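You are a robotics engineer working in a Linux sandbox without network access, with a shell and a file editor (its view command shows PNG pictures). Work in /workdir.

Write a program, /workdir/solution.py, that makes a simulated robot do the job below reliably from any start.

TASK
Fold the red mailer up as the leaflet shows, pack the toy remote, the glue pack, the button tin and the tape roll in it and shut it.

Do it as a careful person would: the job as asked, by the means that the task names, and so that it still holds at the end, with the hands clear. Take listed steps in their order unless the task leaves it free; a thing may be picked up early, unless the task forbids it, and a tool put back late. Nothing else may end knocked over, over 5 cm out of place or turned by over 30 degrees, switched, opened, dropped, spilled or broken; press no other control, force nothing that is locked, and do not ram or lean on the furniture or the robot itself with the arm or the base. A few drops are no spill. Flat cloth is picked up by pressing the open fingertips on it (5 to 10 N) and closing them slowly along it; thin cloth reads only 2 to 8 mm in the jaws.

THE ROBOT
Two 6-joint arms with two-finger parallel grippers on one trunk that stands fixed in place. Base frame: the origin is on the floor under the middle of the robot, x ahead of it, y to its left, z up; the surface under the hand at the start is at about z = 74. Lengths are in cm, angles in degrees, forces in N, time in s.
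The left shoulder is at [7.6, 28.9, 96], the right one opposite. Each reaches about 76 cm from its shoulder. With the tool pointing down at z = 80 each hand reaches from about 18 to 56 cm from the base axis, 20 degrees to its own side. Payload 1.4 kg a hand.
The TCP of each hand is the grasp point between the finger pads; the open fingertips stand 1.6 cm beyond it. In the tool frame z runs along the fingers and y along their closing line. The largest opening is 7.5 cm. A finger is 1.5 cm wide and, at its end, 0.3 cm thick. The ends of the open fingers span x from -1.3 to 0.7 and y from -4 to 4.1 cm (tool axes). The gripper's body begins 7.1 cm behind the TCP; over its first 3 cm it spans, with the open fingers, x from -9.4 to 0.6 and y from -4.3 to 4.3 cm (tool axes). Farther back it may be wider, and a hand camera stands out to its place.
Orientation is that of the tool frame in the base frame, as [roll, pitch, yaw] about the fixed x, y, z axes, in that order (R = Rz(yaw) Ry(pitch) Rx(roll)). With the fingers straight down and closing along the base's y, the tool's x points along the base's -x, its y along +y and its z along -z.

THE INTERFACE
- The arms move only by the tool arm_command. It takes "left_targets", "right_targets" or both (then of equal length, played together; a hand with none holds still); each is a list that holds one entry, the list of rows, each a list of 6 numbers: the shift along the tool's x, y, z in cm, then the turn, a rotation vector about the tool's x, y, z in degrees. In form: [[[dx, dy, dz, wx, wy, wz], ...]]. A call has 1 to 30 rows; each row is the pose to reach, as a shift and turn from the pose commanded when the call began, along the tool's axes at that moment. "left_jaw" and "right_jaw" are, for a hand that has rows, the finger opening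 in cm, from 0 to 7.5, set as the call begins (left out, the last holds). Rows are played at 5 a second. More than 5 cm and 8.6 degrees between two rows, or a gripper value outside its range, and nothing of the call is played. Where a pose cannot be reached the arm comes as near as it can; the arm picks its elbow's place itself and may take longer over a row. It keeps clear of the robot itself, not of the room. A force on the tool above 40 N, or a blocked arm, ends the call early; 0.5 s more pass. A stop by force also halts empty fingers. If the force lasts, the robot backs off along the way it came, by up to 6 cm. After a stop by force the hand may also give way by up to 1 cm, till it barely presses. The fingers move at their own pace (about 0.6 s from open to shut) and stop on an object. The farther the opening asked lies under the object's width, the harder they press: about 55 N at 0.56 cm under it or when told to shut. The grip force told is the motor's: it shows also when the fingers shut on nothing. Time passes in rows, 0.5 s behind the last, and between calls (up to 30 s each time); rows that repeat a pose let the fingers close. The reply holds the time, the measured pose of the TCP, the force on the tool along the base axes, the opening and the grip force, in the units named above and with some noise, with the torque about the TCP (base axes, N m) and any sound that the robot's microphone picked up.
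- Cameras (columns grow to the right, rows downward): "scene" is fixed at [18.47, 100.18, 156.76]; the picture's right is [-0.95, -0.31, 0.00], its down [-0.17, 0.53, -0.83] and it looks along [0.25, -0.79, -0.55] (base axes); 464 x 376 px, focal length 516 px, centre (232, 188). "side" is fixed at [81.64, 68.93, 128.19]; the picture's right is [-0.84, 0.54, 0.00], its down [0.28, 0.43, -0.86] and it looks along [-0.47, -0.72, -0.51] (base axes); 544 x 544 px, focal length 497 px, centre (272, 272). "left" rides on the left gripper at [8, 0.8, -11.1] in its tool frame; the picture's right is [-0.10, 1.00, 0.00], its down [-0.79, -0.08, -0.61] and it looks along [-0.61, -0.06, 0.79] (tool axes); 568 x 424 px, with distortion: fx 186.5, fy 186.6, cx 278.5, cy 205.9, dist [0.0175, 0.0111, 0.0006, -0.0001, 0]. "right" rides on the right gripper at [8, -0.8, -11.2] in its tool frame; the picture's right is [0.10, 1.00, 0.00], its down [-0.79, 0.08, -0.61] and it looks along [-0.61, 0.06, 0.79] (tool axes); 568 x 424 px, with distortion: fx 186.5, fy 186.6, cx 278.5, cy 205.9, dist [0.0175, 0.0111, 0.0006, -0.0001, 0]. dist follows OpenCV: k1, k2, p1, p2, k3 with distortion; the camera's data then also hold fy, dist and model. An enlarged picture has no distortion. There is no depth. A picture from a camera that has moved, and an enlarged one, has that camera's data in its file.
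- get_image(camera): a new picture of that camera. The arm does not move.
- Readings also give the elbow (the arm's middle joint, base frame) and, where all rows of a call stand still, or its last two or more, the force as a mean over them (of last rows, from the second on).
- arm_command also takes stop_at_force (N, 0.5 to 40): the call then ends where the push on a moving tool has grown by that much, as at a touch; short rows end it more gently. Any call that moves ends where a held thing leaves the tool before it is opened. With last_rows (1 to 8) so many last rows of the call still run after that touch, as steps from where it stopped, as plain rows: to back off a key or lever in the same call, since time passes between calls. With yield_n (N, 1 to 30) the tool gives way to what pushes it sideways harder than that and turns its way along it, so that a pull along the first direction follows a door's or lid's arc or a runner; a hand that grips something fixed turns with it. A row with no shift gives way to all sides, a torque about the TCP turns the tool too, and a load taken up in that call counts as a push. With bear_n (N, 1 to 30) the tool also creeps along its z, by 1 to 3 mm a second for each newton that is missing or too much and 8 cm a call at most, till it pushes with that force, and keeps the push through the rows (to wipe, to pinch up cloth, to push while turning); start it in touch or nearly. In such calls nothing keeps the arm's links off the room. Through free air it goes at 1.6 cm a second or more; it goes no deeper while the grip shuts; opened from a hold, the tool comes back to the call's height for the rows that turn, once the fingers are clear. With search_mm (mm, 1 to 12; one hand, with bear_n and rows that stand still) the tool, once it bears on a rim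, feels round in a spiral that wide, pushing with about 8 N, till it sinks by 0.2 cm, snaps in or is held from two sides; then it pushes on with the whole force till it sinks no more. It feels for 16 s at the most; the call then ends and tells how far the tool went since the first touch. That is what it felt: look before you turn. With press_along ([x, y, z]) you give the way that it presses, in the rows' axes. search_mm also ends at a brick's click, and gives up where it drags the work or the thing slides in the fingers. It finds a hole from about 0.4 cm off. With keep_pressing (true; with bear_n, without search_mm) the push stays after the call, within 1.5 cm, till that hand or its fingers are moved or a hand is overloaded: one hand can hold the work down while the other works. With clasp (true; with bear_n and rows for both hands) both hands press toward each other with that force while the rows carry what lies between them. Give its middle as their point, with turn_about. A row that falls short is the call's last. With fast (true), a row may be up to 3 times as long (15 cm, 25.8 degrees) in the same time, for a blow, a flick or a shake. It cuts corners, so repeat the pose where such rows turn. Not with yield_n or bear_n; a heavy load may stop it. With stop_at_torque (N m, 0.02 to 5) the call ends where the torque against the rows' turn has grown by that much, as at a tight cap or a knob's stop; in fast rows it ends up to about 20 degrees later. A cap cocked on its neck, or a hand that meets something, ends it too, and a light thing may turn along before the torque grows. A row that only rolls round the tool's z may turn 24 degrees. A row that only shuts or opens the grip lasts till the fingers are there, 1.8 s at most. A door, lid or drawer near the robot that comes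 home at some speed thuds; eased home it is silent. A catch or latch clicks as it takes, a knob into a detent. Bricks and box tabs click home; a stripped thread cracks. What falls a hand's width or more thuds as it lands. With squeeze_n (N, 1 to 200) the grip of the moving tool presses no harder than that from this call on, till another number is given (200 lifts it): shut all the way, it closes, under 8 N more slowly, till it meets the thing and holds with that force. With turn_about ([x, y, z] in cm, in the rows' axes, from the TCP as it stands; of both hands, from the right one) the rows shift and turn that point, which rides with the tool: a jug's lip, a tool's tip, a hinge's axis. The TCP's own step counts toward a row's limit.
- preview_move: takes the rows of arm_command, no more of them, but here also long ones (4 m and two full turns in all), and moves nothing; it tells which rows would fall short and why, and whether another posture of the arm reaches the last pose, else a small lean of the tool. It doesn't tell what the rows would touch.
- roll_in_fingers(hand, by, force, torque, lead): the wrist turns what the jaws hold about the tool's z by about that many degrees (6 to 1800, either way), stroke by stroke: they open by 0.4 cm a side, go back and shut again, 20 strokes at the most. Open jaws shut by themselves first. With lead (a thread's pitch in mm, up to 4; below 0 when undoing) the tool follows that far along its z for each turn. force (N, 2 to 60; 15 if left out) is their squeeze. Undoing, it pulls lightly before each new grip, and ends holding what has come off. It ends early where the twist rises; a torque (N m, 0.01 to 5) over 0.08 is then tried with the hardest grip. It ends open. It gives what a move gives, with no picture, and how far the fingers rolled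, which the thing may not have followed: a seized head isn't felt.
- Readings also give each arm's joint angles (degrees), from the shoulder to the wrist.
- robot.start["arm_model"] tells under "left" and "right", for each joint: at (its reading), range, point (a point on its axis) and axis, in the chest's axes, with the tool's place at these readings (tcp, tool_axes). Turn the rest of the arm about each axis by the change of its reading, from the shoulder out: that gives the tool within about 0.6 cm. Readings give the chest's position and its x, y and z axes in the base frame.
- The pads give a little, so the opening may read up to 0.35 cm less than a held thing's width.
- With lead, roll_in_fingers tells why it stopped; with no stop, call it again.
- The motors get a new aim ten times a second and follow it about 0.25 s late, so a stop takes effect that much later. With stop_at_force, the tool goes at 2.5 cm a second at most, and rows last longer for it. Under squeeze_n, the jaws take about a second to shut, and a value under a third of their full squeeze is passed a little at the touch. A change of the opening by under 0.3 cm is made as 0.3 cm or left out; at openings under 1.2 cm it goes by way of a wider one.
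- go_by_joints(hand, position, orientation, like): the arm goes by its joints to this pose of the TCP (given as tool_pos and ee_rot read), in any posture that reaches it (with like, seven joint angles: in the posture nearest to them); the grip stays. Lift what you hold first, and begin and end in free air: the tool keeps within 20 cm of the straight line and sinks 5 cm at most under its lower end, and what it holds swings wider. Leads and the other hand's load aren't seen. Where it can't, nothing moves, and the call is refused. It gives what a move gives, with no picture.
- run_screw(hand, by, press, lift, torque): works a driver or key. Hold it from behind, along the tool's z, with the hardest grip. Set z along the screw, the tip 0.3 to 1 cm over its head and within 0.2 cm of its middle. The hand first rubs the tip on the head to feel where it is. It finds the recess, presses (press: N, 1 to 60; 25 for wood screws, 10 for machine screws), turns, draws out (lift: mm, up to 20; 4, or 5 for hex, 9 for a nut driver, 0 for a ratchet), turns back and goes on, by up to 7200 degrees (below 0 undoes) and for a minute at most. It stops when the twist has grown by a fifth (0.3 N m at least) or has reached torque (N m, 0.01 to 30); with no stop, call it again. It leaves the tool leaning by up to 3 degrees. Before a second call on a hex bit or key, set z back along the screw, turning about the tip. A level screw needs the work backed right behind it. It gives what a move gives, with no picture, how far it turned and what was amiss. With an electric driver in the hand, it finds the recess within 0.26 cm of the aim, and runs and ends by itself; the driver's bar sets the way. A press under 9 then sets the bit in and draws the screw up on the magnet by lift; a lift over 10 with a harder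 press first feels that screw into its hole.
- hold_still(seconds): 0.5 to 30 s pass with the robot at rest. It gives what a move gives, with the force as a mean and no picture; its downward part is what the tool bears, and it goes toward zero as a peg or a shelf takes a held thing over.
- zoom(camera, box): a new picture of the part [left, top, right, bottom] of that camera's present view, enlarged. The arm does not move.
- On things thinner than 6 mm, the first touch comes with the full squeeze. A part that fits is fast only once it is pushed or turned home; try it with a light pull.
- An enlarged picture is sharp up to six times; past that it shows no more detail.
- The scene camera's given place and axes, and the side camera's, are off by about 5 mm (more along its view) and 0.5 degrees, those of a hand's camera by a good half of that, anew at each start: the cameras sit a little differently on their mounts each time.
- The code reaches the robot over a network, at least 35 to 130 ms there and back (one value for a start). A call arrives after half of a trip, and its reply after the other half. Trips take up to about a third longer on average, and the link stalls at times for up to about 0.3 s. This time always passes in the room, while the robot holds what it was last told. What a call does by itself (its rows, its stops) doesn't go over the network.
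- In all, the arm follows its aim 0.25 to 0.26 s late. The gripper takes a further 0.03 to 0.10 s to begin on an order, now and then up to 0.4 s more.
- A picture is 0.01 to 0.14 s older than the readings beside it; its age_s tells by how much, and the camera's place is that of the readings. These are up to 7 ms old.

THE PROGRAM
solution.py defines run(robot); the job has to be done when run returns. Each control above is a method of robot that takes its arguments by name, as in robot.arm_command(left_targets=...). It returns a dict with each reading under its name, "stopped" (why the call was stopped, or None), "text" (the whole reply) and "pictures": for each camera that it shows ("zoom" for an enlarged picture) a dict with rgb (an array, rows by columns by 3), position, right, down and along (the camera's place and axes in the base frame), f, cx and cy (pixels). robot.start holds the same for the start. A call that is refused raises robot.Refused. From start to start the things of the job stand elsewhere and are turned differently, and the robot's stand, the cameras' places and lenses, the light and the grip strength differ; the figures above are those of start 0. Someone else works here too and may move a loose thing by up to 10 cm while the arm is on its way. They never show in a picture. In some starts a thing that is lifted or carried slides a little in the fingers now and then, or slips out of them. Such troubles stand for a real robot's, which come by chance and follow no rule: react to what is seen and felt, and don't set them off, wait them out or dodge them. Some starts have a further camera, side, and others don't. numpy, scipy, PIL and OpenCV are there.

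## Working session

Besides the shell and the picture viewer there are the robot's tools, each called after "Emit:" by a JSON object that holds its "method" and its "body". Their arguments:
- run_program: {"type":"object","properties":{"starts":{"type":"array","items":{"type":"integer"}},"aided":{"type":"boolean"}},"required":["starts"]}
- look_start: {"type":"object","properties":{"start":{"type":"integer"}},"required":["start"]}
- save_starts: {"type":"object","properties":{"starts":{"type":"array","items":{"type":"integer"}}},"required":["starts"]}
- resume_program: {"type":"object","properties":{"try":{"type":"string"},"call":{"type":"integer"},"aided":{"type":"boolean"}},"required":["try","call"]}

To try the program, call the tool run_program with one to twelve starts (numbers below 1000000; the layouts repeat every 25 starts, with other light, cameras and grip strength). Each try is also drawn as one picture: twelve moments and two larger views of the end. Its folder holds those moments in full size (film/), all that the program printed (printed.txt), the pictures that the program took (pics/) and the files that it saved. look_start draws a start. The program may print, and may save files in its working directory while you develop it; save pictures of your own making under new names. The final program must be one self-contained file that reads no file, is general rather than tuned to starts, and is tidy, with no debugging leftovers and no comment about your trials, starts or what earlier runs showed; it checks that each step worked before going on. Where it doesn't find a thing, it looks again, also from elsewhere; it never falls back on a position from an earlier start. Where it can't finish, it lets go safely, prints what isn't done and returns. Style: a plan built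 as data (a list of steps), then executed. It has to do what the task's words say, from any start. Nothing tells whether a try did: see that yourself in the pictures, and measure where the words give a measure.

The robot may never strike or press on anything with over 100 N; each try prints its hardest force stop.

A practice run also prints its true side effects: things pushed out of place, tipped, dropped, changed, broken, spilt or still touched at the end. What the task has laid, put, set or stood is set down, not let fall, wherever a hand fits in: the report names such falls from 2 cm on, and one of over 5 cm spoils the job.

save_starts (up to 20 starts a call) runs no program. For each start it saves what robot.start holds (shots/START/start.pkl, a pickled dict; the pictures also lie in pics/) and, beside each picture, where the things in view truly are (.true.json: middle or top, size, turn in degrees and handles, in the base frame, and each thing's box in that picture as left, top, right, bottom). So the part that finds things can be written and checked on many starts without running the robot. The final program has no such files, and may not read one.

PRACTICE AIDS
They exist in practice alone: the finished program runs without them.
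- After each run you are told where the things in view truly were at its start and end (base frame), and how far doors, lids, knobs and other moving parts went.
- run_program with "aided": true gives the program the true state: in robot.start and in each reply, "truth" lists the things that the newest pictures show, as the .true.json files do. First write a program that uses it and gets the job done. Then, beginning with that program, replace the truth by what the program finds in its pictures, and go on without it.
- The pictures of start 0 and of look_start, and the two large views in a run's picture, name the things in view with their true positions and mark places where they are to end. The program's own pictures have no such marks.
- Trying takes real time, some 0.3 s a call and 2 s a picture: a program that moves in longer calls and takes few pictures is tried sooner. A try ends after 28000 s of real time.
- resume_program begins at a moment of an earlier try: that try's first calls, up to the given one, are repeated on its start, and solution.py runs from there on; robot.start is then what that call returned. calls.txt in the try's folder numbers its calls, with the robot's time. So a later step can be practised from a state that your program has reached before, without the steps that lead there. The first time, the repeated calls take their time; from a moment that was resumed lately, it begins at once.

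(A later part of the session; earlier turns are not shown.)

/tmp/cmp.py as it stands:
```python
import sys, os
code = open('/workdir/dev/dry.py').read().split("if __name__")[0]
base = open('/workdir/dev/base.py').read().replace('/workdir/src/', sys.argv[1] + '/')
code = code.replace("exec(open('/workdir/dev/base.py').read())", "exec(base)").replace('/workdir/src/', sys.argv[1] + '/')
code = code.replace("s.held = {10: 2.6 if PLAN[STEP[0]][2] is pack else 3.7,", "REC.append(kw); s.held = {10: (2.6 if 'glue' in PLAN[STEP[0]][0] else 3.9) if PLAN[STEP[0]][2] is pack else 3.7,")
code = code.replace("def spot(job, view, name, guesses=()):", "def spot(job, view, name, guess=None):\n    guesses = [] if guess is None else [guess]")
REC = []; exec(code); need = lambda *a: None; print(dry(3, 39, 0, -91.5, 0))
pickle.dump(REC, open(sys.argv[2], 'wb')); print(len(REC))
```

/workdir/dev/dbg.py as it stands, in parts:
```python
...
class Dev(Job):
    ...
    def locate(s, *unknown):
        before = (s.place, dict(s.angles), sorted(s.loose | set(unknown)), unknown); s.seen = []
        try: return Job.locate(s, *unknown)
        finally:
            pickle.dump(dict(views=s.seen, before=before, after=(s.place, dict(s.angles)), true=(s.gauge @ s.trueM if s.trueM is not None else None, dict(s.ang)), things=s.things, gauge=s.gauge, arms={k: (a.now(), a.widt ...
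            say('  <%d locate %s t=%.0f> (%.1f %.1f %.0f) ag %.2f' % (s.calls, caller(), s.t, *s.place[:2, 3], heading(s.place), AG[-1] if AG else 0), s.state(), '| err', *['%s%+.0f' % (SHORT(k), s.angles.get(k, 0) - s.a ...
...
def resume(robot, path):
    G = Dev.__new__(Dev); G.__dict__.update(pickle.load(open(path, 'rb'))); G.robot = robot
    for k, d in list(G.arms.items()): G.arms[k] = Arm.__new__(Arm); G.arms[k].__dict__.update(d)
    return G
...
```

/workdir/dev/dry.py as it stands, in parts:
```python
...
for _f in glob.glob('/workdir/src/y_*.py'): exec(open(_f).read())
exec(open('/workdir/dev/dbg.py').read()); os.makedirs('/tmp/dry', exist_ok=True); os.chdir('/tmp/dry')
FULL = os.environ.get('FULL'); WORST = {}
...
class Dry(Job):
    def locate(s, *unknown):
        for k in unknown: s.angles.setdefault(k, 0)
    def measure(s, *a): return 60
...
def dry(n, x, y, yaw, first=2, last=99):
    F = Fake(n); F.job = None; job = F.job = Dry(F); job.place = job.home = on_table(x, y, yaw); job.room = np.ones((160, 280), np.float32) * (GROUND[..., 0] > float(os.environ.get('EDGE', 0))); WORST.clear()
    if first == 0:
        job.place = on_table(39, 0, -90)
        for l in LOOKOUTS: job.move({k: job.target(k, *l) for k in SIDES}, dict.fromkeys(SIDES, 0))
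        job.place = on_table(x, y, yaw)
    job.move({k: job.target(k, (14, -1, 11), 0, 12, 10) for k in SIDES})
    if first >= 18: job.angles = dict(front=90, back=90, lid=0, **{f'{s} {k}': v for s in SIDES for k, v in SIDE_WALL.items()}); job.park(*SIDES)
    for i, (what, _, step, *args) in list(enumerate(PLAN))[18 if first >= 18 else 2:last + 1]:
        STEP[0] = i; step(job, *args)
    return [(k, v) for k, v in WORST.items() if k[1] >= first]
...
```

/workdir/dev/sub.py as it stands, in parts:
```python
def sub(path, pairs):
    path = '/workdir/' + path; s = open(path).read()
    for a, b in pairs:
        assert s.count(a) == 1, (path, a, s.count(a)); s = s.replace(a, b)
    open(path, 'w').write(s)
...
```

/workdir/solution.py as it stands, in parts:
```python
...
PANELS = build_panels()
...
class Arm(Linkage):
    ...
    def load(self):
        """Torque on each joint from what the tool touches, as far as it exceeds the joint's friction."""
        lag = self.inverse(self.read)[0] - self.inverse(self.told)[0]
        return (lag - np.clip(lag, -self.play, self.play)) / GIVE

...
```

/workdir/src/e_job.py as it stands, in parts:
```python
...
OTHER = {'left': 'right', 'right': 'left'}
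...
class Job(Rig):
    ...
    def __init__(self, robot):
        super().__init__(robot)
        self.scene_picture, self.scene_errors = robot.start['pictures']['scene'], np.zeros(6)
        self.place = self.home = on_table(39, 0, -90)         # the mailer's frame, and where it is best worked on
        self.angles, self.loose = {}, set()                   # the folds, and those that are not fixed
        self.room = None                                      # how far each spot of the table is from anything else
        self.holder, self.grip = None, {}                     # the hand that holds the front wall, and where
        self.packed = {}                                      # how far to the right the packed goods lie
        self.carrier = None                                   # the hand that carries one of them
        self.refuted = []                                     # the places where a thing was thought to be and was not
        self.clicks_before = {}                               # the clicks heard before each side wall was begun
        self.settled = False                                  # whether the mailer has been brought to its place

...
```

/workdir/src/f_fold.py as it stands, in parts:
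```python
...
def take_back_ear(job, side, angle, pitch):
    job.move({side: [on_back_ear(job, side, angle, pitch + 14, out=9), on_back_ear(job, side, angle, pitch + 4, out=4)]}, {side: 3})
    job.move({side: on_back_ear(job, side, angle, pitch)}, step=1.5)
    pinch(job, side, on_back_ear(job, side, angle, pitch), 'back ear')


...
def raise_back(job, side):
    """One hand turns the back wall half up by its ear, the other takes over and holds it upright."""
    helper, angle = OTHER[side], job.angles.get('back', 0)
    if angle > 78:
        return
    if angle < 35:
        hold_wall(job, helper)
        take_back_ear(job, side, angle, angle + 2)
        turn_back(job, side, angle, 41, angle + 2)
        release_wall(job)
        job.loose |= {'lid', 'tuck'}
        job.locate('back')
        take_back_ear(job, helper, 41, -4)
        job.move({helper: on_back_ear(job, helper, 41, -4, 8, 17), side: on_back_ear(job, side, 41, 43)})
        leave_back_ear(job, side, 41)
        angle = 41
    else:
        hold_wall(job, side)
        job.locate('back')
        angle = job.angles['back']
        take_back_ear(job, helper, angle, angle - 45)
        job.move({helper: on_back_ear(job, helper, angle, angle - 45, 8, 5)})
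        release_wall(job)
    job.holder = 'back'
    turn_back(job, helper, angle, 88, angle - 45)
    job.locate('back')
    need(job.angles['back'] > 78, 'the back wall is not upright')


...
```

```bash
cd /workdir; cat > /tmp/e5.py <<'E'
exec(open('/workdir/dev/sub.py').read()); import re, glob
sub('src/f_fold.py', [("""        job.loose |= {'lid', 'tuck'}
        job.locate('back')
        take_back_ear(job, helper, 41, -4)""", """        job.locate('back')
        take_back_ear(job, helper, 41, -4)"""),
("""    helper, angle = OTHER[side], job.angles.get('back', 0)
    if angle > 78:""", """    helper, angle = OTHER[side], job.angles.get('back', 0)
    job.loose |= {'lid', 'tuck'}
    if angle > 78:""")])
sub('src/e_job.py', [("""        self.angles, self.loose = {}, set()                   # the folds, and those that are not fixed
""", """        self.angles = dict.fromkeys(PANELS, 0)                # the folds
        self.loose = set()                                    # those of them that are not fixed
""")])
for f in glob.glob('/workdir/src/*.py'):
    s = open(f).read(); t = re.sub(r"job\.angles\.get\(([^,()]+), 0\)", r"job.angles[\1]", s)
    if t != s: open(f, 'w').write(t)
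sub('dev/dbg.py', [("G.robot = robot\n", "G.robot = robot; G.angles = {**dict.fromkeys(PANELS, 0), **G.angles}\n")])
sub('dev/dry.py', [("for k in unknown: s.angles.setdefault(k, 0)", "for k in PANELS: s.angles.setdefault(k, 0)"), ("job.angles = dict(front=90, back=90, lid=0, ", "job.angles.update(front=90, back=90, lid=0, ")])
E
python3 /tmp/e5.py; grep -n 'angles.get' src/*.py | cut -c1-120; python3 /tmp/cmp.py /tmp/src_pre /tmp/r1.pkl; python3 /tmp/cmp.py /workdir/src /tmp/r2.pkl; python3 - <<'E'
import pickle, numpy as np
a, b = (pickle.load(open('/tmp/r%d.pkl' % i, 'rb')) for i in (1, 2))
print(len(a), len(b), max(np.abs(np.subtract(x[k], y[k])).max() for x, y in zip(a, b) for k in x), all(x.keys() == y.keys() for x, y in zip(a, b)))
E
cat src/[a-z]_*.py > solution.py; md5sum solution.py
```

```text
src/b_box.py:46:        base, angle = poses.get(parent, place), angles.get(name, 0)
src/d_eye.py:155:        turned = {name: np.clip(angles.get(name, 0) + turn, *RANGES.get(name, (-20, 175))) for name, tu
[]
252
[]
252
252 252 1.7053025658242404e-13 True
ed066fcb444c22a8c16f2e13292658e4  solution.py
```

Emit:
{"method": "run_program", "body": {"starts": [100,101,102,103,104,105,106,107,108,109,110,111]}}

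```text
start 100: the simulator could not run this start; take another

start 101: the simulator could not run this start; take another

start 102: the simulator could not run this start; take another

start 103: the simulator could not run this start; take another

start 104: the simulator could not run this start; take another

start 105: the simulator could not run this start; take another

start 106: the simulator could not run this start; take another

start 107: the simulator could not run this start; take another

start 108: the simulator could not run this start; take another

start 109: the simulator could not run this start; take another

start 110: the simulator could not run this start; take another

start 111: the simulator could not run this start; take another
```

```bash
cd /workdir; ls -d runs/10[5-9]* 2>/dev/null; ls -la runs/106_start100 2>/dev/null | head; df -h /workdir /tmp | cat; du -sh runs; free -g | head -2; ps aux --sort=-%mem | head -5 | cut -c1-160
```

```text
runs/105_start25
runs/106_start100
runs/106_start101
runs/106_start102
runs/106_start103
runs/106_start104
runs/106_start105
runs/106_start106
runs/106_start107
runs/106_start108
runs/106_start109
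runs/106_start110
runs/106_start111
total 116
drwxr-xr-x   4 agent agent  4096 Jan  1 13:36 .
drwxr-xr-x 173 agent agent  4096 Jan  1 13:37 ..
drwxr-xr-x   2 agent agent 12288 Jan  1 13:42 .link
drwxr-xr-x   2 agent agent  4096 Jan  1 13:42 pics
-rw-r--r--   1 agent agent     0 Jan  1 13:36 printed.txt
-rw-r--r--   1 agent agent 93448 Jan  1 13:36 solution.py
Filesystem      Size  Used Avail Use% Mounted on
/dev/vda        252G   18G   64G  22% /
/dev/vda        252G   18G   64G  22% /
17G	runs
               total        used        free      shared  buff/cache   available
Mem:               3           0           3           0           0           3
USER       PID %CPU %MEM    VSZ   RSS TTY      STAT START   TIME COMMAND
root         1  0.3  0.3  67348 15368 ?        S<Ll  2026   7:16 /process_api --firecracker-init --addr 0.0.0.0:2024 --max-ws-buffer-size 32768 --block-local-co
agent      450  0.0  0.1   6416  5352 ?        Ss    2026   0:01 bash /dev/fd/3
agent    22233  0.0  0.1   7112  4208 ?        R    13:43   0:00 ps aux --sort=-%mem
```

```bash
cd /workdir; for s in 100 101 105 111; do echo "$s: $(ls runs/106_start$s/pics | wc -l) files, last: $(ls -t runs/106_start$s/pics | head -1) $(stat -c %y runs/106_start$s/pics | cut -c12-19)"; done; cat runs/106_start*/printed.txt | head; ls runs/106_start100/pics | tail -4; ls runs/104_start25/pics | wc -l; du -sh runs/104_start25 runs/104_start25/pics
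```

```text
100: 162 files, last: 000_left.json 13:42:29
101: 150 files, last: 000_left.json 13:42:43
105: 156 files, last: 000_left.json 13:42:26
111: 150 files, last: 000_left.json 13:42:23
184_left.json
184_left.png
185_right.json
185_right.png
590
239M	runs/104_start25
```

Emit:
{"method": "run_program", "body": {"starts": [112,113,114,115,116,117,118,119,120,121,122,123]}}

```text
start 112: the program ran to its end; ended at 803 s after 428 calls; force stops 0; side effects: none; picture: runs/107_start112/film.png
truly, at the start (base frame, cm): red mailer middle [35.6, -11.4, 74.1], turned -84.0 degrees; toy remote middle [54.2, 32.2, 75.7], turned 80.0 degrees; red mailer inside top [36.0, -11.3, 74.3], turned -84.0 degrees; glue pack middle [50.4, -46.7, 75.8], turned 113.0 degrees; button tin middle [59.9, -41.1, 75.8], turned 121.0 degrees; tape roll middle [51.5, 19.5, 75.7], turned 168.0 degrees; red mailer right front ear middle [28.9, -25.0, 74.1], turned to -0.0 degrees (shut 90.0, open 0.0); red mailer right outer wall middle [37.1, -25.0, 74.1], turned to -0.0 degrees (shut 90.0, open 0.0); red mailer right wall top middle [37.4, -28.3, 74.1], turned to 0.0 degrees (shut 90.0, open 0.0); red mailer right inner wall middle [37.8, -31.4, 74.1], turned to 0.0 degrees (shut 90.0, open 0.0); red mailer front wall middle [27.4, -12.3, 74.1], turned to -0.0 degrees (shut 90.0, open 0.0); red mailer right back ear middle [45.1, -23.3, 74.1], turned to 0.0 degrees (shut 90.0, open 0.0); red mailer back wall middle [43.9, -10.5, 74.1], turned to -0.0 degrees (shut 90.0, open 0.0); red mailer right lid wing middle [53.3, -21.4, 74.1], turned to 0.0 degrees (shut 90.0, open 0.0); red mailer lid middle [52.0, -9.6, 74.1], turned to -0.0 degrees (shut 90.0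, open 0.0); red mailer left front ear middle [26.1, 0.5, 74.1], turned to -0.0 degrees (shut 90.0, open 0.0)
truly, at the end (base frame, cm): red mailer middle [38.7, -0.9, 74.1], turned -87.0 degrees; toy remote middle [41.3, -0.7, 75.2], turned 94.0 degrees; red mailer inside top [39.1, -0.9, 74.3], turned -87.0 degrees; glue pack middle [37.3, -1.2, 75.3], turned 95.0 degrees; button tin middle [37.3, -6.9, 75.3], turned 134.0 degrees; tape roll middle [36.5, 5.1, 75.2], turned -179.0 degrees; red mailer right wall top middle [39.3, -11.4, 80.0], turned to 82.8 degrees (shut 90.0, open 0.0); red mailer left wall top middle [38.2, 9.6, 80.0], turned to 80.9 degrees (shut 90.0, open 0.0); red mailer right outer wall middle [39.3, -11.8, 77.1], turned to 89.6 degrees (shut 90.0, open 0.0); red mailer right front ear middle [36.2, -11.6, 76.9], turned to 89.5 degrees (shut 90.0, open 0.0); red mailer right inner wall middle [39.3, -11.1, 77.2], turned to 96.4 degrees (shut 90.0, open 0.0); red mailer left outer wall middle [38.2, 9.9, 77.1], turned to 89.6 degrees (shut 90.0, open 0.0); red mailer left front ear middle [35.1, 9.4, 76.9], turned to 89.5 degrees (shut 90.0, open 0.0); red mailer right lid wing middle [39.3, -10.2, 77.6], turned to 102.3 degrees (shut 90.0, open 0.0); red mailer right back ear middle [42.2, -11.3, 76.9], turned to 89.5 degrees (shut 90.0, open 0.0); red mailer left inner wall middle [38.2, 9.2, 77.2], turned to 98.3 degrees (shut 90.0, open 0.0)
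truly, parts that move: red mailer right front ear turns from 90 (shut) to 0 (open) degrees: -0 at the start, -21.4 to 152.1 on the way, 89.5 at the end; red mailer right outer wall turns from 90 (shut) to 0 (open) degrees: -0 at the start, -0 to 90.4 on the way, 89.6 at the end; red mailer right wall top turns from 90 (shut) to 0 (open) degrees: 0 at the start, 0 to 99.3 on the way, 82.8 at the end; red mailer right inner wall turns from 90 (shut) to 0 (open) degrees: 0 at the start, 0 to 111.7 on the way, 96.4 at the end; red mailer front wall turns from 90 (shut) to 0 (open) degrees: -0 at the start, -0 to 144.8 on the way, 89.1 at the end; red mailer right back ear turns from 90 (shut) to 0 (open) degrees: 0 at the start, 0 to 159 on the way, 89.5 at the end; red mailer back wall turns from 90 (shut) to 0 (open) degrees: -0 at the start, -0.1 to 91.3 on the way, 91.3 at the end; red mailer right lid wing turns from 90 (shut) to 0 (open) degrees: 0 at the start, 0 to 172 on the way, 102.3 at the end
The mailer is folded, packed and shut.

start 113: the program ran to its end; ended at 782 s after 429 calls; force stops 1, the hardest at 40 N; side effects: none; picture: runs/107_start113/film.png
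truly, at the start (base frame, cm): red mailer middle [43.6, 0.2, 74.1], turned -120.0 degrees; toy remote middle [37.3, 42.4, 75.7], turned 99.0 degrees; red mailer inside top [43.9, 0.0, 74.3], turned -120.0 degrees; glue pack middle [53.8, -43.6, 75.8], turned 170.0 degrees; button tin middle [54.2, -32.6, 75.8], turned 178.0 degrees; tape roll middle [38.9, 29.5, 75.7], turned -173.0 degrees; red mailer front wall middle [36.4, 4.4, 74.1], turned to -0.0 degrees (shut 90.0, open 0.0); red mailer right front ear middle [30.0, -6.8, 74.1], turned to -0.0 degrees (shut 90.0, open 0.0); red mailer left front ear middle [43.0, 15.4, 74.1], turned to -0.0 degrees (shut 90.0, open 0.0); goods board middle [54.0, -37.6, 74.4], turned 178.0 degrees; red mailer right outer wall middle [36.6, -11.6, 74.1], turned to -0.0 degrees (shut 90.0, open 0.0); red mailer left outer wall middle [50.5, 12.1, 74.1], turned to -0.0 degrees (shut 90.0, open 0.0); red mailer right wall top middle [35.0, -14.4, 74.1], turned to 0.0 degrees (shut 90.0, open 0.0); red mailer left wall top middle [52.2, 14.9, 74.1], turned to 0.0 degrees (shut 90.0, open 0.0); red mailer right inner wall middle [33.4, -17.2, 74.1], turned to 0.0 degrees (shut 90.0, open 0.0); red mailer back wall middle [50.7, -4.0, 74.1], turned to -0.0 degrees (shut 90.0, open 0.0)
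truly, at the end (base frame, cm): red mailer middle [40.1, 0.8, 74.1], turned -88.0 degrees; toy remote middle [42.6, 1.1, 75.2], turned -86.0 degrees; red mailer inside top [40.5, 0.8, 74.3], turned -88.0 degrees; glue pack middle [37.7, 0.1, 75.3], turned -88.0 degrees; button tin middle [39.0, -5.4, 75.3], turned -180.0 degrees; tape roll middle [37.8, 6.5, 75.2], turned -165.0 degrees; red mailer right wall top middle [40.5, -9.8, 80.0], turned to 83.8 degrees (shut 90.0, open 0.0); red mailer left wall top middle [39.6, 11.3, 80.0], turned to 81.4 degrees (shut 90.0, open 0.0); red mailer right outer wall middle [40.5, -10.1, 77.1], turned to 89.5 degrees (shut 90.0, open 0.0); red mailer right inner wall middle [40.5, -9.4, 77.2], turned to 95.5 degrees (shut 90.0, open 0.0); red mailer left outer wall middle [39.6, 11.6, 77.1], turned to 89.6 degrees (shut 90.0, open 0.0); red mailer right lid wing middle [40.5, -8.5, 77.6], turned to 102.2 degrees (shut 90.0, open 0.0); red mailer right back ear middle [43.5, -9.6, 76.9], turned to 89.5 degrees (shut 90.0, open 0.0); red mailer left front ear middle [36.6, 11.1, 76.9], turned to 89.5 degrees (shut 90.0, open 0.0); red mailer left inner wall middle [39.7, 10.9, 77.2], turned to 97.8 degrees (shut 90.0, open 0.0); goods board middle [37.8, 38.5, 74.4], turned 7.0 degrees
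truly, parts that move: red mailer front wall turns from 90 (shut) to 0 (open) degrees: -0 at the start, -0 to 144.5 on the way, 89.3 at the end; red mailer right front ear turns from 90 (shut) to 0 (open) degrees: -0 at the start, -20.7 to 154.5 on the way, 89.5 at the end; red mailer left front ear turns from 90 (shut) to 0 (open) degrees: -0 at the start, -18.5 to 152 on the way, 89.5 at the end; red mailer right outer wall turns from 90 (shut) to 0 (open) degrees: -0 at the start, -0 to 90.4 on the way, 89.5 at the end; red mailer left outer wall turns from 90 (shut) to 0 (open) degrees: -0 at the start, -0 to 90.5 on the way, 89.6 at the end; red mailer right wall top turns from 90 (shut) to 0 (open) degrees: 0 at the start, 0 to 99.3 on the way, 83.8 at the end; red mailer left wall top turns from 90 (shut) to 0 (open) degrees: 0 at the start, -0.1 to 99.5 on the way, 81.4 at the end; red mailer right inner wall turns from 90 (shut) to 0 (open) degrees: 0 at the start, 0 to 111.7 on the way, 95.5 at the end
The mailer is folded, packed and shut.

start 114: the program ran to its end; ended at 783 s after 427 calls; force stops 0; side effects: none; picture: runs/107_start114/film.png
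truly, at the start (base frame, cm): red mailer middle [42.0, -13.8, 74.1], turned -89.0 degrees; toy remote middle [54.2, 25.2, 75.7], turned -86.0 degrees; red mailer inside top [42.4, -13.8, 74.3], turned -89.0 degrees; glue pack middle [52.9, -47.3, 75.8], turned 123.0 degrees; button tin middle [61.2, -40.1, 75.8], turned 131.0 degrees; tape roll middle [53.7, 38.2, 75.7], turned 2.0 degrees; red mailer left front ear middle [33.7, -1.1, 74.1], turned to -0.0 degrees (shut 90.0, open 0.0); red mailer left inner wall middle [41.7, 6.3, 74.1], turned to 0.0 degrees (shut 90.0, open 0.0); red mailer left wall top middle [41.8, 3.2, 74.1], turned to 0.0 degrees (shut 90.0, open 0.0); red mailer left outer wall middle [41.8, -0.1, 74.1], turned to -0.0 degrees (shut 90.0, open 0.0); red mailer left back ear middle [50.0, -0.8, 74.1], turned to 0.0 degrees (shut 90.0, open 0.0); red mailer front wall middle [33.8, -14.0, 74.1], turned to -0.0 degrees (shut 90.0, open 0.0); red mailer right inner wall middle [42.3, -34.0, 74.1], turned to 0.0 degrees (shut 90.0, open 0.0); red mailer left lid wing middle [58.4, -1.8, 74.1], turned to 0.0 degrees (shut 90.0, open 0.0); red mailer back wall middle [50.4, -13.7, 74.1], turned to -0.0 degrees (shut 90.0, open 0.0); red mailer right wall top middle [42.3, -30.8, 74.1], turned to 0.0 degrees (shut 90.0, open 0.0)
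truly, at the end (base frame, cm): red mailer middle [39.4, 0.0, 74.1], turned -89.0 degrees; toy remote middle [41.9, 0.3, 75.2], turned -89.0 degrees; red mailer inside top [39.8, 0.0, 74.3], turned -89.0 degrees; glue pack middle [37.7, -0.5, 75.3], turned 91.0 degrees; button tin middle [37.8, -5.8, 75.3], turned 139.0 degrees; tape roll middle [37.5, 5.8, 75.2], turned -4.0 degrees; red mailer right wall top middle [39.6, -10.5, 80.0], turned to 88.3 degrees (shut 90.0, open 0.0); red mailer left wall top middle [39.1, 10.5, 80.0], turned to 81.1 degrees (shut 90.0, open 0.0); red mailer right outer wall middle [39.6, -10.9, 77.1], turned to 89.5 degrees (shut 90.0, open 0.0); red mailer left outer wall middle [39.1, 10.8, 77.1], turned to 89.6 degrees (shut 90.0, open 0.0); red mailer right front ear middle [36.5, -10.6, 76.9], turned to 89.5 degrees (shut 90.0, open 0.0); red mailer left front ear middle [36.1, 10.4, 76.9], turned to 89.5 degrees (shut 90.0, open 0.0); red mailer right inner wall middle [39.6, -10.2, 77.1], turned to 91.0 degrees (shut 90.0, open 0.0); red mailer left inner wall middle [39.1, 10.1, 77.2], turned to 98.1 degrees (shut 90.0, open 0.0); red mailer right lid wing middle [39.6, -9.3, 77.6], turned to 102.2 degrees (shut 90.0, open 0.0); red mailer right back ear middle [42.6, -10.5, 76.9], turned to 89.5 degrees (shut 90.0, open 0.0)
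truly, parts that move: red mailer left front ear turns from 90 (shut) to 0 (open) degrees: -0 at the start, -12.7 to 152 on the way, 89.5 at the end; red mailer left inner wall turns from 90 (shut) to 0 (open) degrees: 0 at the start, 0 to 107.1 on the way, 98.1 at the end; red mailer left wall top turns from 90 (shut) to 0 (open) degrees: 0 at the start, -0.1 to 99.2 on the way, 81.1 at the end; red mailer left outer wall turns from 90 (shut) to 0 (open) degrees: -0 at the start, -0 to 90.5 on the way, 89.6 at the end; red mailer left back ear turns from 90 (shut) to 0 (open) degrees: 0 at the start, 0 to 161.6 on the way, 89.5 at the end; red mailer front wall turns from 90 (shut) to 0 (open) degrees: -0 at the start, -0 to 142.4 on the way, 89.2 at the end; red mailer right inner wall turns from 90 (shut) to 0 (open) degrees: 0 at the start, 0 to 111.9 on the way, 91 at the end; red mailer left lid wing turns from 90 (shut) to 0 (open) degrees: 0 at the start, 0 to 172 on the way, 102.4 at the end
The mailer is folded, packed and shut.

start 115: the program ran to its end; ended at 762 s after 420 calls; force stops 0; side effects: none; picture: runs/107_start115/film.png
truly, at the start (base frame, cm): red mailer middle [43.1, -1.6, 74.1], turned -119.0 degrees; toy remote middle [49.5, 32.2, 75.7], turned -96.0 degrees; red mailer inside top [43.5, -1.8, 74.3], turned -119.0 degrees; glue pack middle [45.0, -37.9, 75.8], turned 88.0 degrees; button tin middle [56.0, -36.8, 75.8], turned 96.0 degrees; tape roll middle [51.4, 45.0, 75.7], turned -8.0 degrees; red mailer front wall middle [35.9, 2.3, 74.1], turned to -0.0 degrees (shut 90.0, open 0.0); red mailer left front ear middle [42.1, 13.6, 74.1], turned to -0.0 degrees (shut 90.0, open 0.0); red mailer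 right wall top middle [35.0, -16.6, 74.1], turned to 0.0 degrees (shut 90.0, open 0.0); red mailer right front ear middle [29.8, -9.0, 74.1], turned to -0.0 degrees (shut 90.0, open 0.0); red mailer right inner wall middle [33.5, -19.3, 74.1], turned to 0.0 degrees (shut 90.0, open 0.0); red mailer right outer wall middle [36.6, -13.7, 74.1], turned to -0.0 degrees (shut 90.0, open 0.0); red mailer right back ear middle [44.1, -16.8, 74.1], turned to 0.0 degrees (shut 90.0, open 0.0); red mailer left outer wall middle [49.7, 10.4, 74.1], turned to -0.0 degrees (shut 90.0, open 0.0); red mailer left wall top middle [51.3, 13.3, 74.1], turned to 0.0 degrees (shut 90.0, open 0.0); red mailer left inner wall middle [52.8, 16.1, 74.1], turned to 0.0 degrees (shut 90.0, open 0.0)
truly, at the end (base frame, cm): red mailer middle [40.8, -1.3, 74.1], turned -89.0 degrees; toy remote middle [43.2, -0.9, 75.2], turned 90.0 degrees; red mailer inside top [41.2, -1.3, 74.3], turned -89.0 degrees; glue pack middle [39.2, -1.9, 75.3], turned 91.0 degrees; button tin middle [39.1, -7.3, 75.3], turned 101.0 degrees; tape roll middle [39.1, 4.3, 75.2], turned -28.0 degrees; red mailer right wall top middle [41.0, -11.9, 80.0], turned to 80.4 degrees (shut 90.0, open 0.0); red mailer left wall top middle [40.7, 9.2, 80.0], turned to 83.0 degrees (shut 90.0, open 0.0); red mailer right outer wall middle [41.0, -12.2, 77.1], turned to 89.6 degrees (shut 90.0, open 0.0); red mailer right front ear middle [38.0, -11.9, 76.9], turned to 89.5 degrees (shut 90.0, open 0.0); red mailer right inner wall middle [41.0, -11.5, 77.2], turned to 98.8 degrees (shut 90.0, open 0.0); red mailer left outer wall middle [40.6, 9.5, 77.1], turned to 89.6 degrees (shut 90.0, open 0.0); red mailer left front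 ear middle [37.6, 9.1, 76.9], turned to 89.5 degrees (shut 90.0, open 0.0); red mailer right lid wing middle [41.1, -10.6, 77.6], turned to 102.4 degrees (shut 90.0, open 0.0); red mailer left inner wall middle [40.7, 8.8, 77.2], turned to 96.2 degrees (shut 90.0, open 0.0); red mailer right back ear middle [44.0, -11.8, 76.9], turned to 89.5 degrees (shut 90.0, open 0.0)
truly, parts that move: red mailer front wall turns from 90 (shut) to 0 (open) degrees: -0 at the start, -0 to 144.2 on the way, 89.2 at the end; red mailer left front ear turns from 90 (shut) to 0 (open) degrees: -0 at the start, -17.6 to 153.3 on the way, 89.5 at the end; red mailer right wall top turns from 90 (shut) to 0 (open) degrees: 0 at the start, 0 to 99 on the way, 80.4 at the end; red mailer right front ear turns from 90 (shut) to 0 (open) degrees: -0 at the start, -19.8 to 152.5 on the way, 89.5 at the end; red mailer right inner wall turns from 90 (shut) to 0 (open) degrees: 0 at the start, 0 to 111 on the way, 98.8 at the end; red mailer right outer wall turns from 90 (shut) to 0 (open) degrees: -0 at the start, -0 to 90.4 on the way, 89.6 at the end; red mailer right back ear turns from 90 (shut) to 0 (open) degrees: 0 at the start, 0 to 154.4 on the way, 89.5 at the end; red mailer left outer wall turns from 90 (shut) to 0 (open) degrees: -0 at the start, -0 to 90.4 on the way, 89.6 at the end
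The mailer is folded, packed and shut.

start 116: the program ran to its end; ended at 798 s after 432 calls; force stops 0; side effects: none; picture: runs/107_start116/film.png
truly, at the start (base frame, cm): red mailer middle [40.9, -9.4, 74.1], turned -97.0 degrees; toy remote middle [46.7, 30.8, 75.7], turned 129.0 degrees; red mailer inside top [41.3, -9.4, 74.3], turned -97.0 degrees; glue pack middle [35.8, -45.3, 75.8], turned 28.0 degrees; button tin middle [42.2, -54.2, 75.8], turned 36.0 degrees; tape roll middle [54.6, 20.4, 75.7], turned -143.0 degrees; red mailer right front ear middle [31.2, -21.1, 74.1], turned to -0.0 degrees (shut 90.0, open 0.0); red mailer right wall top middle [38.7, -26.2, 74.1], turned to 0.0 degrees (shut 90.0, open 0.0); red mailer right outer wall middle [39.2, -23.0, 74.1], turned to -0.0 degrees (shut 90.0, open 0.0); red mailer right inner wall middle [38.3, -29.4, 74.1], turned to 0.0 degrees (shut 90.0, open 0.0); red mailer front wall middle [32.7, -8.3, 74.1], turned to -0.0 degrees (shut 90.0, open 0.0); red mailer right back ear middle [47.4, -23.2, 74.1], turned to 0.0 degrees (shut 90.0, open 0.0); red mailer back wall middle [49.2, -10.4, 74.1], turned to -0.0 degrees (shut 90.0, open 0.0); goods board middle [49.1, 27.6, 74.4], turned 37.0 degrees; red mailer right lid wing middle [55.8, -23.2, 74.1], turned to 0.0 degrees (shut 90.0, open 0.0); goods board middle [39.3, -50.2, 74.4], turned 36.0 degrees
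truly, at the end (base frame, cm): red mailer middle [40.2, -1.0, 74.1], turned -89.0 degrees; toy remote middle [42.5, -0.9, 75.2], turned 93.0 degrees; red mailer inside top [40.6, -1.0, 74.3], turned -89.0 degrees; glue pack middle [38.2, -1.7, 75.3], turned 91.0 degrees; button tin middle [38.8, -7.1, 75.3], turned 67.0 degrees; tape roll middle [38.0, 4.6, 75.2], turned -127.0 degrees; red mailer right wall top middle [40.4, -11.5, 79.9], turned to 90.9 degrees (shut 90.0, open 0.0); red mailer left wall top middle [39.9, 9.5, 80.0], turned to 80.8 degrees (shut 90.0, open 0.0); red mailer right outer wall middle [40.4, -11.8, 77.1], turned to 89.5 degrees (shut 90.0, open 0.0); red mailer right front ear middle [37.3, -11.6, 76.9], turned to 89.5 degrees (shut 90.0, open 0.0); red mailer left outer wall middle [39.9, 9.9, 77.1], turned to 89.6 degrees (shut 90.0, open 0.0); red mailer right inner wall middle [40.4, -11.1, 77.1], turned to 88.4 degrees (shut 90.0, open 0.0); red mailer left front ear middle [36.9, 9.5, 76.9], turned to 89.5 degrees (shut 90.0, open 0.0); goods board middle [49.1, 27.6, 74.4], turned 37.0 degrees; red mailer left inner wall middle [39.9, 9.2, 77.2], turned to 98.4 degrees (shut 90.0, open 0.0); red mailer right lid wing middle [40.5, -10.2, 77.6], turned to 102.3 degrees (shut 90.0, open 0.0)
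truly, parts that move: red mailer right front ear turns from 90 (shut) to 0 (open) degrees: -0 at the start, -20.9 to 153.9 on the way, 89.5 at the end; red mailer right wall top turns from 90 (shut) to 0 (open) degrees: 0 at the start, 0 to 99.4 on the way, 90.9 at the end; red mailer right outer wall turns from 90 (shut) to 0 (open) degrees: -0 at the start, -0 to 90.4 on the way, 89.5 at the end; red mailer right inner wall turns from 90 (shut) to 0 (open) degrees: 0 at the start, 0 to 111.5 on the way, 88.4 at the end; red mailer front wall turns from 90 (shut) to 0 (open) degrees: -0 at the start, -0 to 144.6 on the way, 89.2 at the end; red mailer right back ear turns from 90 (shut) to 0 (open) degrees: 0 at the start, 0 to 160.3 on the way, 89.5 at the end; red mailer back wall turns from 90 (shut) to 0 (open) degrees: -0 at the start, -0.1 to 91.3 on the way, 91.3 at the end; red mailer right lid wing turns from 90 (shut) to 0 (open) degrees: 0 at the start, 0 to 172 on the way, 102.3 at the end
The mailer is folded, packed and shut.

start 117: the program ran to its end; ended at 765 s after 424 calls; force stops 0; side effects: none; picture: runs/107_start117/film.png
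truly, at the start (base frame, cm): red mailer middle [44.5, -1.0, 74.1], turned -57.0 degrees; toy remote middle [57.8, 38.7, 75.7], turned -108.0 degrees; red mailer inside top [44.8, -0.8, 74.3], turned -57.0 degrees; glue pack middle [46.7, -29.0, 75.8], turned -21.0 degrees; button tin middle [44.3, -39.7, 75.8], turned -13.0 degrees; tape roll middle [62.3, 50.9, 75.7], turned -20.0 degrees; red mailer front wall middle [37.5, -5.5, 74.1], turned to -0.0 degrees (shut 90.0, open 0.0); red mailer left front ear middle [30.6, 5.3, 74.1], turned to -0.0 degrees (shut 90.0, open 0.0); red mailer right front ear middle [44.7, -16.2, 74.1], turned to -0.0 degrees (shut 90.0, open 0.0); red mailer left outer wall middle [36.9, 10.5, 74.1], turned to -0.0 degrees (shut 90.0, open 0.0); red mailer left wall top middle [35.1, 13.2, 74.1], turned to 0.0 degrees (shut 90.0, open 0.0); red mailer left inner wall middle [33.4, 15.9, 74.1], turned to 0.0 degrees (shut 90.0, open 0.0); goods board middle [59.2, 42.5, 74.4], turned 160.0 degrees; red mailer right outer wall middle [52.0, -12.5, 74.1], turned to -0.0 degrees (shut 90.0, open 0.0); red mailer back wall middle [51.4, 3.6, 74.1], turned to -0.0 degrees (shut 90.0, open 0.0); red mailer right wall top middle [53.8, -15.2, 74.1], turned to 0.0 degrees (shut 90.0, open 0.0)
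truly, at the end (base frame, cm): red mailer middle [41.2, 2.7, 74.1], turned -84.0 degrees; toy remote middle [44.2, 3.3, 75.2], turned -85.0 degrees; red mailer inside top [41.6, 2.8, 74.3], turned -84.0 degrees; glue pack middle [39.8, 2.4, 75.3], turned -84.0 degrees; button tin middle [40.5, -3.3, 75.3], turned 7.0 degrees; tape roll middle [39.7, 8.4, 75.2], turned -26.0 degrees; red mailer right wall top middle [42.3, -7.7, 80.0], turned to 86.2 degrees (shut 90.0, open 0.0); red mailer left wall top middle [40.2, 13.2, 80.0], turned to 81.1 degrees (shut 90.0, open 0.0); red mailer right outer wall middle [42.3, -8.1, 77.1], turned to 89.5 degrees (shut 90.0, open 0.0); red mailer right front ear middle [39.2, -8.0, 76.9], turned to 89.5 degrees (shut 90.0, open 0.0); red mailer right inner wall middle [42.2, -7.3, 77.1], turned to 93.1 degrees (shut 90.0, open 0.0); red mailer left outer wall middle [40.2, 13.5, 77.1], turned to 89.6 degrees (shut 90.0, open 0.0); red mailer right lid wing middle [42.2, -6.4, 77.6], turned to 102.3 degrees (shut 90.0, open 0.0); red mailer left front ear middle [37.1, 12.9, 76.9], turned to 89.5 degrees (shut 90.0, open 0.0); red mailer left inner wall middle [40.2, 12.8, 77.2], turned to 98.1 degrees (shut 90.0, open 0.0); red mailer left back ear middle [43.2, 13.5, 76.9], turned to 89.5 degrees (shut 90.0, open 0.0)
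truly, parts that move: red mailer front wall turns from 90 (shut) to 0 (open) degrees: -0 at the start, -0 to 144.8 on the way, 89.2 at the end; red mailer left front ear turns from 90 (shut) to 0 (open) degrees: -0 at the start, -19.3 to 154.4 on the way, 89.5 at the end; red mailer right front ear turns from 90 (shut) to 0 (open) degrees: -0 at the start, -21.4 to 154.7 on the way, 89.5 at the end; red mailer left outer wall turns from 90 (shut) to 0 (open) degrees: -0 at the start, -0 to 90.4 on the way, 89.6 at the end; red mailer left wall top turns from 90 (shut) to 0 (open) degrees: 0 at the start, 0 to 99.2 on the way, 81.1 at the end; red mailer left inner wall turns from 90 (shut) to 0 (open) degrees: 0 at the start, 0 to 107.9 on the way, 98.1 at the end; red mailer right outer wall turns from 90 (shut) to 0 (open) degrees: -0 at the start, -0 to 90.4 on the way, 89.5 at the end; red mailer back wall turns from 90 (shut) to 0 (open) degrees: -0 at the start, -0.4 to 91.3 on the way, 91.3 at the end
The mailer is folded, packed and shut.

start 118: the program ran to its end; ended at 775 s after 423 calls; force stops 0; side effects: none; picture: runs/107_start118/film.png
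truly, at the start (base frame, cm): red mailer middle [42.4, 7.6, 74.1], turned -86.0 degrees; toy remote middle [58.9, 36.1, 75.7], turned -8.0 degrees; red mailer inside top [42.8, 7.7, 74.3], turned -86.0 degrees; glue pack middle [47.7, -29.9, 75.8], turned -28.0 degrees; button tin middle [44.0, -40.3, 75.8], turned -20.0 degrees; tape roll middle [46.1, 38.4, 75.7], turned 80.0 degrees; red mailer left front ear middle [33.4, 19.9, 74.1], turned to -0.0 degrees (shut 90.0, open 0.0); red mailer left outer wall middle [41.5, 21.4, 74.1], turned to -0.0 degrees (shut 90.0, open 0.0); red mailer left wall top middle [41.2, 24.6, 74.1], turned to 0.0 degrees (shut 90.0, open 0.0); red mailer left inner wall middle [41.0, 27.7, 74.1], turned to 0.0 degrees (shut 90.0, open 0.0); red mailer front wall middle [34.1, 7.1, 74.1], turned to -0.0 degrees (shut 90.0, open 0.0); red mailer left back ear middle [49.7, 21.0, 74.1], turned to 0.0 degrees (shut 90.0, open 0.0); red mailer back wall middle [50.7, 8.2, 74.1], turned to -0.0 degrees (shut 90.0, open 0.0); goods board middle [45.7, -35.5, 74.4], turned -20.0 degrees; red mailer left lid wing middle [58.1, 20.5, 74.1], turned to 0.0 degrees (shut 90.0, open 0.0); goods board middle [54.9, 36.8, 74.4], turned -100.0 degrees
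truly, at the end (base frame, cm): red mailer middle [39.8, -0.5, 74.1], turned -89.0 degrees; toy remote middle [42.3, -0.9, 75.2], turned -91.0 degrees; red mailer inside top [40.2, -0.5, 74.3], turned -89.0 degrees; glue pack middle [38.3, -0.8, 75.3], turned -88.0 degrees; button tin middle [38.0, -6.4, 75.3], turned -3.0 degrees; tape roll middle [38.2, 5.3, 75.2], turned 71.0 degrees; red mailer right wall top middle [40.0, -11.0, 80.0], turned to 88.8 degrees (shut 90.0, open 0.0); red mailer left wall top middle [39.7, 10.0, 80.0], turned to 80.7 degrees (shut 90.0, open 0.0); red mailer right outer wall middle [40.0, -11.3, 77.1], turned to 89.5 degrees (shut 90.0, open 0.0); red mailer right front ear middle [36.9, -11.0, 76.9], turned to 89.5 degrees (shut 90.0, open 0.0); red mailer left outer wall middle [39.7, 10.4, 77.1], turned to 89.6 degrees (shut 90.0, open 0.0); red mailer right inner wall middle [39.9, -10.6, 77.1], turned to 90.5 degrees (shut 90.0, open 0.0); red mailer left front ear middle [36.6, 10.0, 76.9], turned to 89.5 degrees (shut 90.0, open 0.0); red mailer left inner wall middle [39.7, 9.7, 77.2], turned to 98.5 degrees (shut 90.0, open 0.0); red mailer right lid wing middle [40.0, -9.7, 77.6], turned to 102.4 degrees (shut 90.0, open 0.0); red mailer right back ear middle [42.9, -11.0, 76.9], turned to 89.5 degrees (shut 90.0, open 0.0)
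truly, parts that move: red mailer left front ear turns from 90 (shut) to 0 (open) degrees: -0 at the start, -15.3 to 151.9 on the way, 89.5 at the end; red mailer left outer wall turns from 90 (shut) to 0 (open) degrees: -0 at the start, -0 to 90.5 on the way, 89.6 at the end; red mailer left wall top turns from 90 (shut) to 0 (open) degrees: 0 at the start, 0 to 99.3 on the way, 80.7 at the end; red mailer left inner wall turns from 90 (shut) to 0 (open) degrees: 0 at the start, 0 to 107.9 on the way, 98.5 at the end; red mailer front wall turns from 90 (shut) to 0 (open) degrees: -0 at the start, -0 to 143.5 on the way, 89.2 at the end; red mailer left back ear turns from 90 (shut) to 0 (open) degrees: 0 at the start, 0 to 155.8 on the way, 89.5 at the end; red mailer back wall turns from 90 (shut) to 0 (open) degrees: -0 at the start, -0.7 to 91.3 on the way, 91.3 at the end; red mailer left lid wing turns from 90 (shut) to 0 (open) degrees: 0 at the start, 0 to 172 on the way, 102.3 at the end
The mailer is folded, packed and shut.

start 119: the program ran to its end; ended at 856 s after 453 calls; force stops 0; side effects: none; picture: runs/107_start119/film.png
truly, at the start (base frame, cm): red mailer middle [44.5, -3.3, 74.1], turned -87.0 degrees; toy remote middle [58.0, 26.8, 75.7], turned -144.0 degrees; red mailer inside top [44.9, -3.3, 74.3], turned -87.0 degrees; glue pack middle [69.0, -42.4, 75.8], turned -36.0 degrees; button tin middle [63.9, -52.1, 75.8], turned -28.0 degrees; tape roll middle [68.9, 34.0, 75.7], turned -56.0 degrees; red mailer left inner wall middle [43.3, 16.8, 74.1], turned to 0.0 degrees (shut 90.0, open 0.0); red mailer right inner wall middle [45.6, -23.5, 74.1], turned to 0.0 degrees (shut 90.0, open 0.0); goods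 board middle [66.2, -47.7, 74.4], turned -28.0 degrees; red mailer left wall top middle [43.5, 13.6, 74.1], turned to 0.0 degrees (shut 90.0, open 0.0); red mailer right wall top middle [45.4, -20.3, 74.1], turned to 0.0 degrees (shut 90.0, open 0.0); red mailer right front ear middle [37.1, -16.6, 74.1], turned to -0.0 degrees (shut 90.0, open 0.0); red mailer left front ear middle [35.6, 9.0, 74.1], turned to -0.0 degrees (shut 90.0, open 0.0); goods board middle [61.4, 29.1, 74.4], turned 124.0 degrees
truly, at the end (base frame, cm): red mailer middle [38.4, 0.8, 74.1], turned -87.0 degrees; toy remote middle [41.1, 1.1, 75.2], turned 94.0 degrees; red mailer inside top [38.8, 0.8, 74.3], turned -87.0 degrees; glue pack middle [37.7, 0.4, 75.3], turned 95.0 degrees; tape roll middle [36.3, 6.6, 75.2], turned -54.0 degrees; red mailer right wall top middle [39.0, -9.7, 80.0], turned to 86.7 degrees (shut 90.0, open 0.0); red mailer left wall top middle [37.8, 11.3, 80.0], turned to 80.4 degrees (shut 90.0, open 0.0); red mailer right outer wall middle [39.0, -10.0, 77.1], turned to 89.5 degrees (shut 90.0, open 0.0); red mailer left outer wall middle [37.8, 11.7, 77.1], turned to 89.6 degrees (shut 90.0, open 0.0); red mailer left front ear middle [34.8, 11.2, 76.9], turned to 89.5 degrees (shut 90.0, open 0.0); red mailer right inner wall middle [39.0, -9.3, 77.1], turned to 92.6 degrees (shut 90.0, open 0.0); red mailer left inner wall middle [37.9, 11.0, 77.2], turned to 98.8 degrees (shut 90.0, open 0.0); red mailer right lid wing middle [39.0, -8.4, 77.6], turned to 102.4 degrees (shut 90.0, open 0.0); red mailer right back ear middle [42.0, -9.5, 76.9], turned to 89.5 degrees (shut 90.0, open 0.0); red mailer left lid wing middle [38.0, 10.1, 77.6], turned to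 102.3 degrees (shut 90.0, open 0.0); red mailer left back ear middle [40.8, 11.5, 76.9], turned to 89.5 degrees (shut 90.0, open 0.0)
truly, parts that move: red mailer left inner wall turns from 90 (shut) to 0 (open) degrees: 0 at the start, 0 to 108.4 on the way, 98.8 at the end; red mailer right inner wall turns from 90 (shut) to 0 (open) degrees: 0 at the start, 0 to 111.5 on the way, 92.6 at the end; red mailer left wall top turns from 90 (shut) to 0 (open) degrees: 0 at the start, 0 to 99.3 on the way, 80.4 at the end; red mailer right wall top turns from 90 (shut) to 0 (open) degrees: 0 at the start, 0 to 99.4 on the way, 86.7 at the end; red mailer right front ear turns from 90 (shut) to 0 (open) degrees: -0 at the start, -22.3 to 152.8 on the way, 89.5 at the end; red mailer left front ear turns from 90 (shut) to 0 (open) degrees: -0 at the start, -20.3 to 152.6 on the way, 89.5 at the end; red mailer right outer wall turns from 90 (shut) to 0 (open) degrees: -0 at the start, -0 to 90.4 on the way, 89.5 at the end; red mailer left outer wall turns from 90 (shut) to 0 (open) degrees: -0 at the start, -0 to 90.4 on the way, 89.6 at the end
The mailer is folded, packed and shut.

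start 120: the program ran to its end; ended at 778 s after 425 calls; force stops 0; side effects: none; picture: runs/107_start120/film.png
truly, at the start (base frame, cm): red mailer middle [42.7, 1.8, 74.1], turned -72.0 degrees; toy remote middle [55.7, 38.8, 75.7], turned 1.0 degrees; red mailer inside top [43.0, 1.9, 74.3], turned -72.0 degrees; glue pack middle [52.0, -44.9, 75.8], turned -171.0 degrees; button tin middle [48.8, -34.4, 75.8], turned -163.0 degrees; tape roll middle [42.7, 39.0, 75.7], turned 89.0 degrees; red mailer right front ear middle [38.8, -12.9, 74.1], turned to -0.0 degrees (shut 90.0, open 0.0); red mailer front wall middle [34.8, -0.7, 74.1], turned to -0.0 degrees (shut 90.0, open 0.0); red mailer left front ear middle [31.0, 11.6, 74.1], turned to -0.0 degrees (shut 90.0, open 0.0); red mailer right outer wall middle [46.8, -11.3, 74.1], turned to -0.0 degrees (shut 90.0, open 0.0); red mailer left wall top middle [37.5, 18.0, 74.1], turned to 0.0 degrees (shut 90.0, open 0.0); red mailer left inner wall middle [36.6, 21.0, 74.1], turned to 0.0 degrees (shut 90.0, open 0.0); red mailer left outer wall middle [38.5, 14.9, 74.1], turned to -0.0 degrees (shut 90.0, open 0.0); red mailer right wall top middle [47.8, -14.4, 74.1], turned to 0.0 degrees (shut 90.0, open 0.0); red mailer right inner wall middle [48.8, -17.4, 74.1], turned to 0.0 degrees (shut 90.0, open 0.0); red mailer left back ear middle [46.6, 16.5, 74.1], turned to 0.0 degrees (shut 90.0, open 0.0)
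truly, at the end (base frame, cm): red mailer middle [41.3, 0.3, 74.1], turned -87.0 degrees; toy remote middle [43.8, 0.6, 75.2], turned -85.0 degrees; red mailer inside top [41.7, 0.3, 74.3], turned -87.0 degrees; glue pack middle [39.5, -0.3, 75.3], turned -85.0 degrees; button tin middle [40.0, -5.8, 75.3], turned -156.0 degrees; tape roll middle [39.0, 5.9, 75.2], turned 81.0 degrees; red mailer right wall top middle [41.9, -10.2, 80.0], turned to 86.7 degrees (shut 90.0, open 0.0); red mailer left wall top middle [40.6, 10.8, 80.0], turned to 80.4 degrees (shut 90.0, open 0.0); red mailer right outer wall middle [41.9, -10.5, 77.1], turned to 89.5 degrees (shut 90.0, open 0.0); red mailer right front ear middle [38.8, -10.4, 76.9], turned to 89.5 degrees (shut 90.0, open 0.0); red mailer right inner wall middle [41.9, -9.8, 77.1], turned to 92.6 degrees (shut 90.0, open 0.0); red mailer left outer wall middle [40.6, 11.1, 77.1], turned to 89.6 degrees (shut 90.0, open 0.0); red mailer right lid wing middle [41.9, -8.9, 77.6], turned to 102.3 degrees (shut 90.0, open 0.0); red mailer left front ear middle [37.6, 10.6, 76.9], turned to 89.5 degrees (shut 90.0, open 0.0); red mailer right back ear middle [44.9, -10.0, 76.9], turned to 89.5 degrees (shut 90.0, open 0.0); red mailer left inner wall middle [40.6, 10.4, 77.2], turned to 98.8 degrees (shut 90.0, open 0.0)
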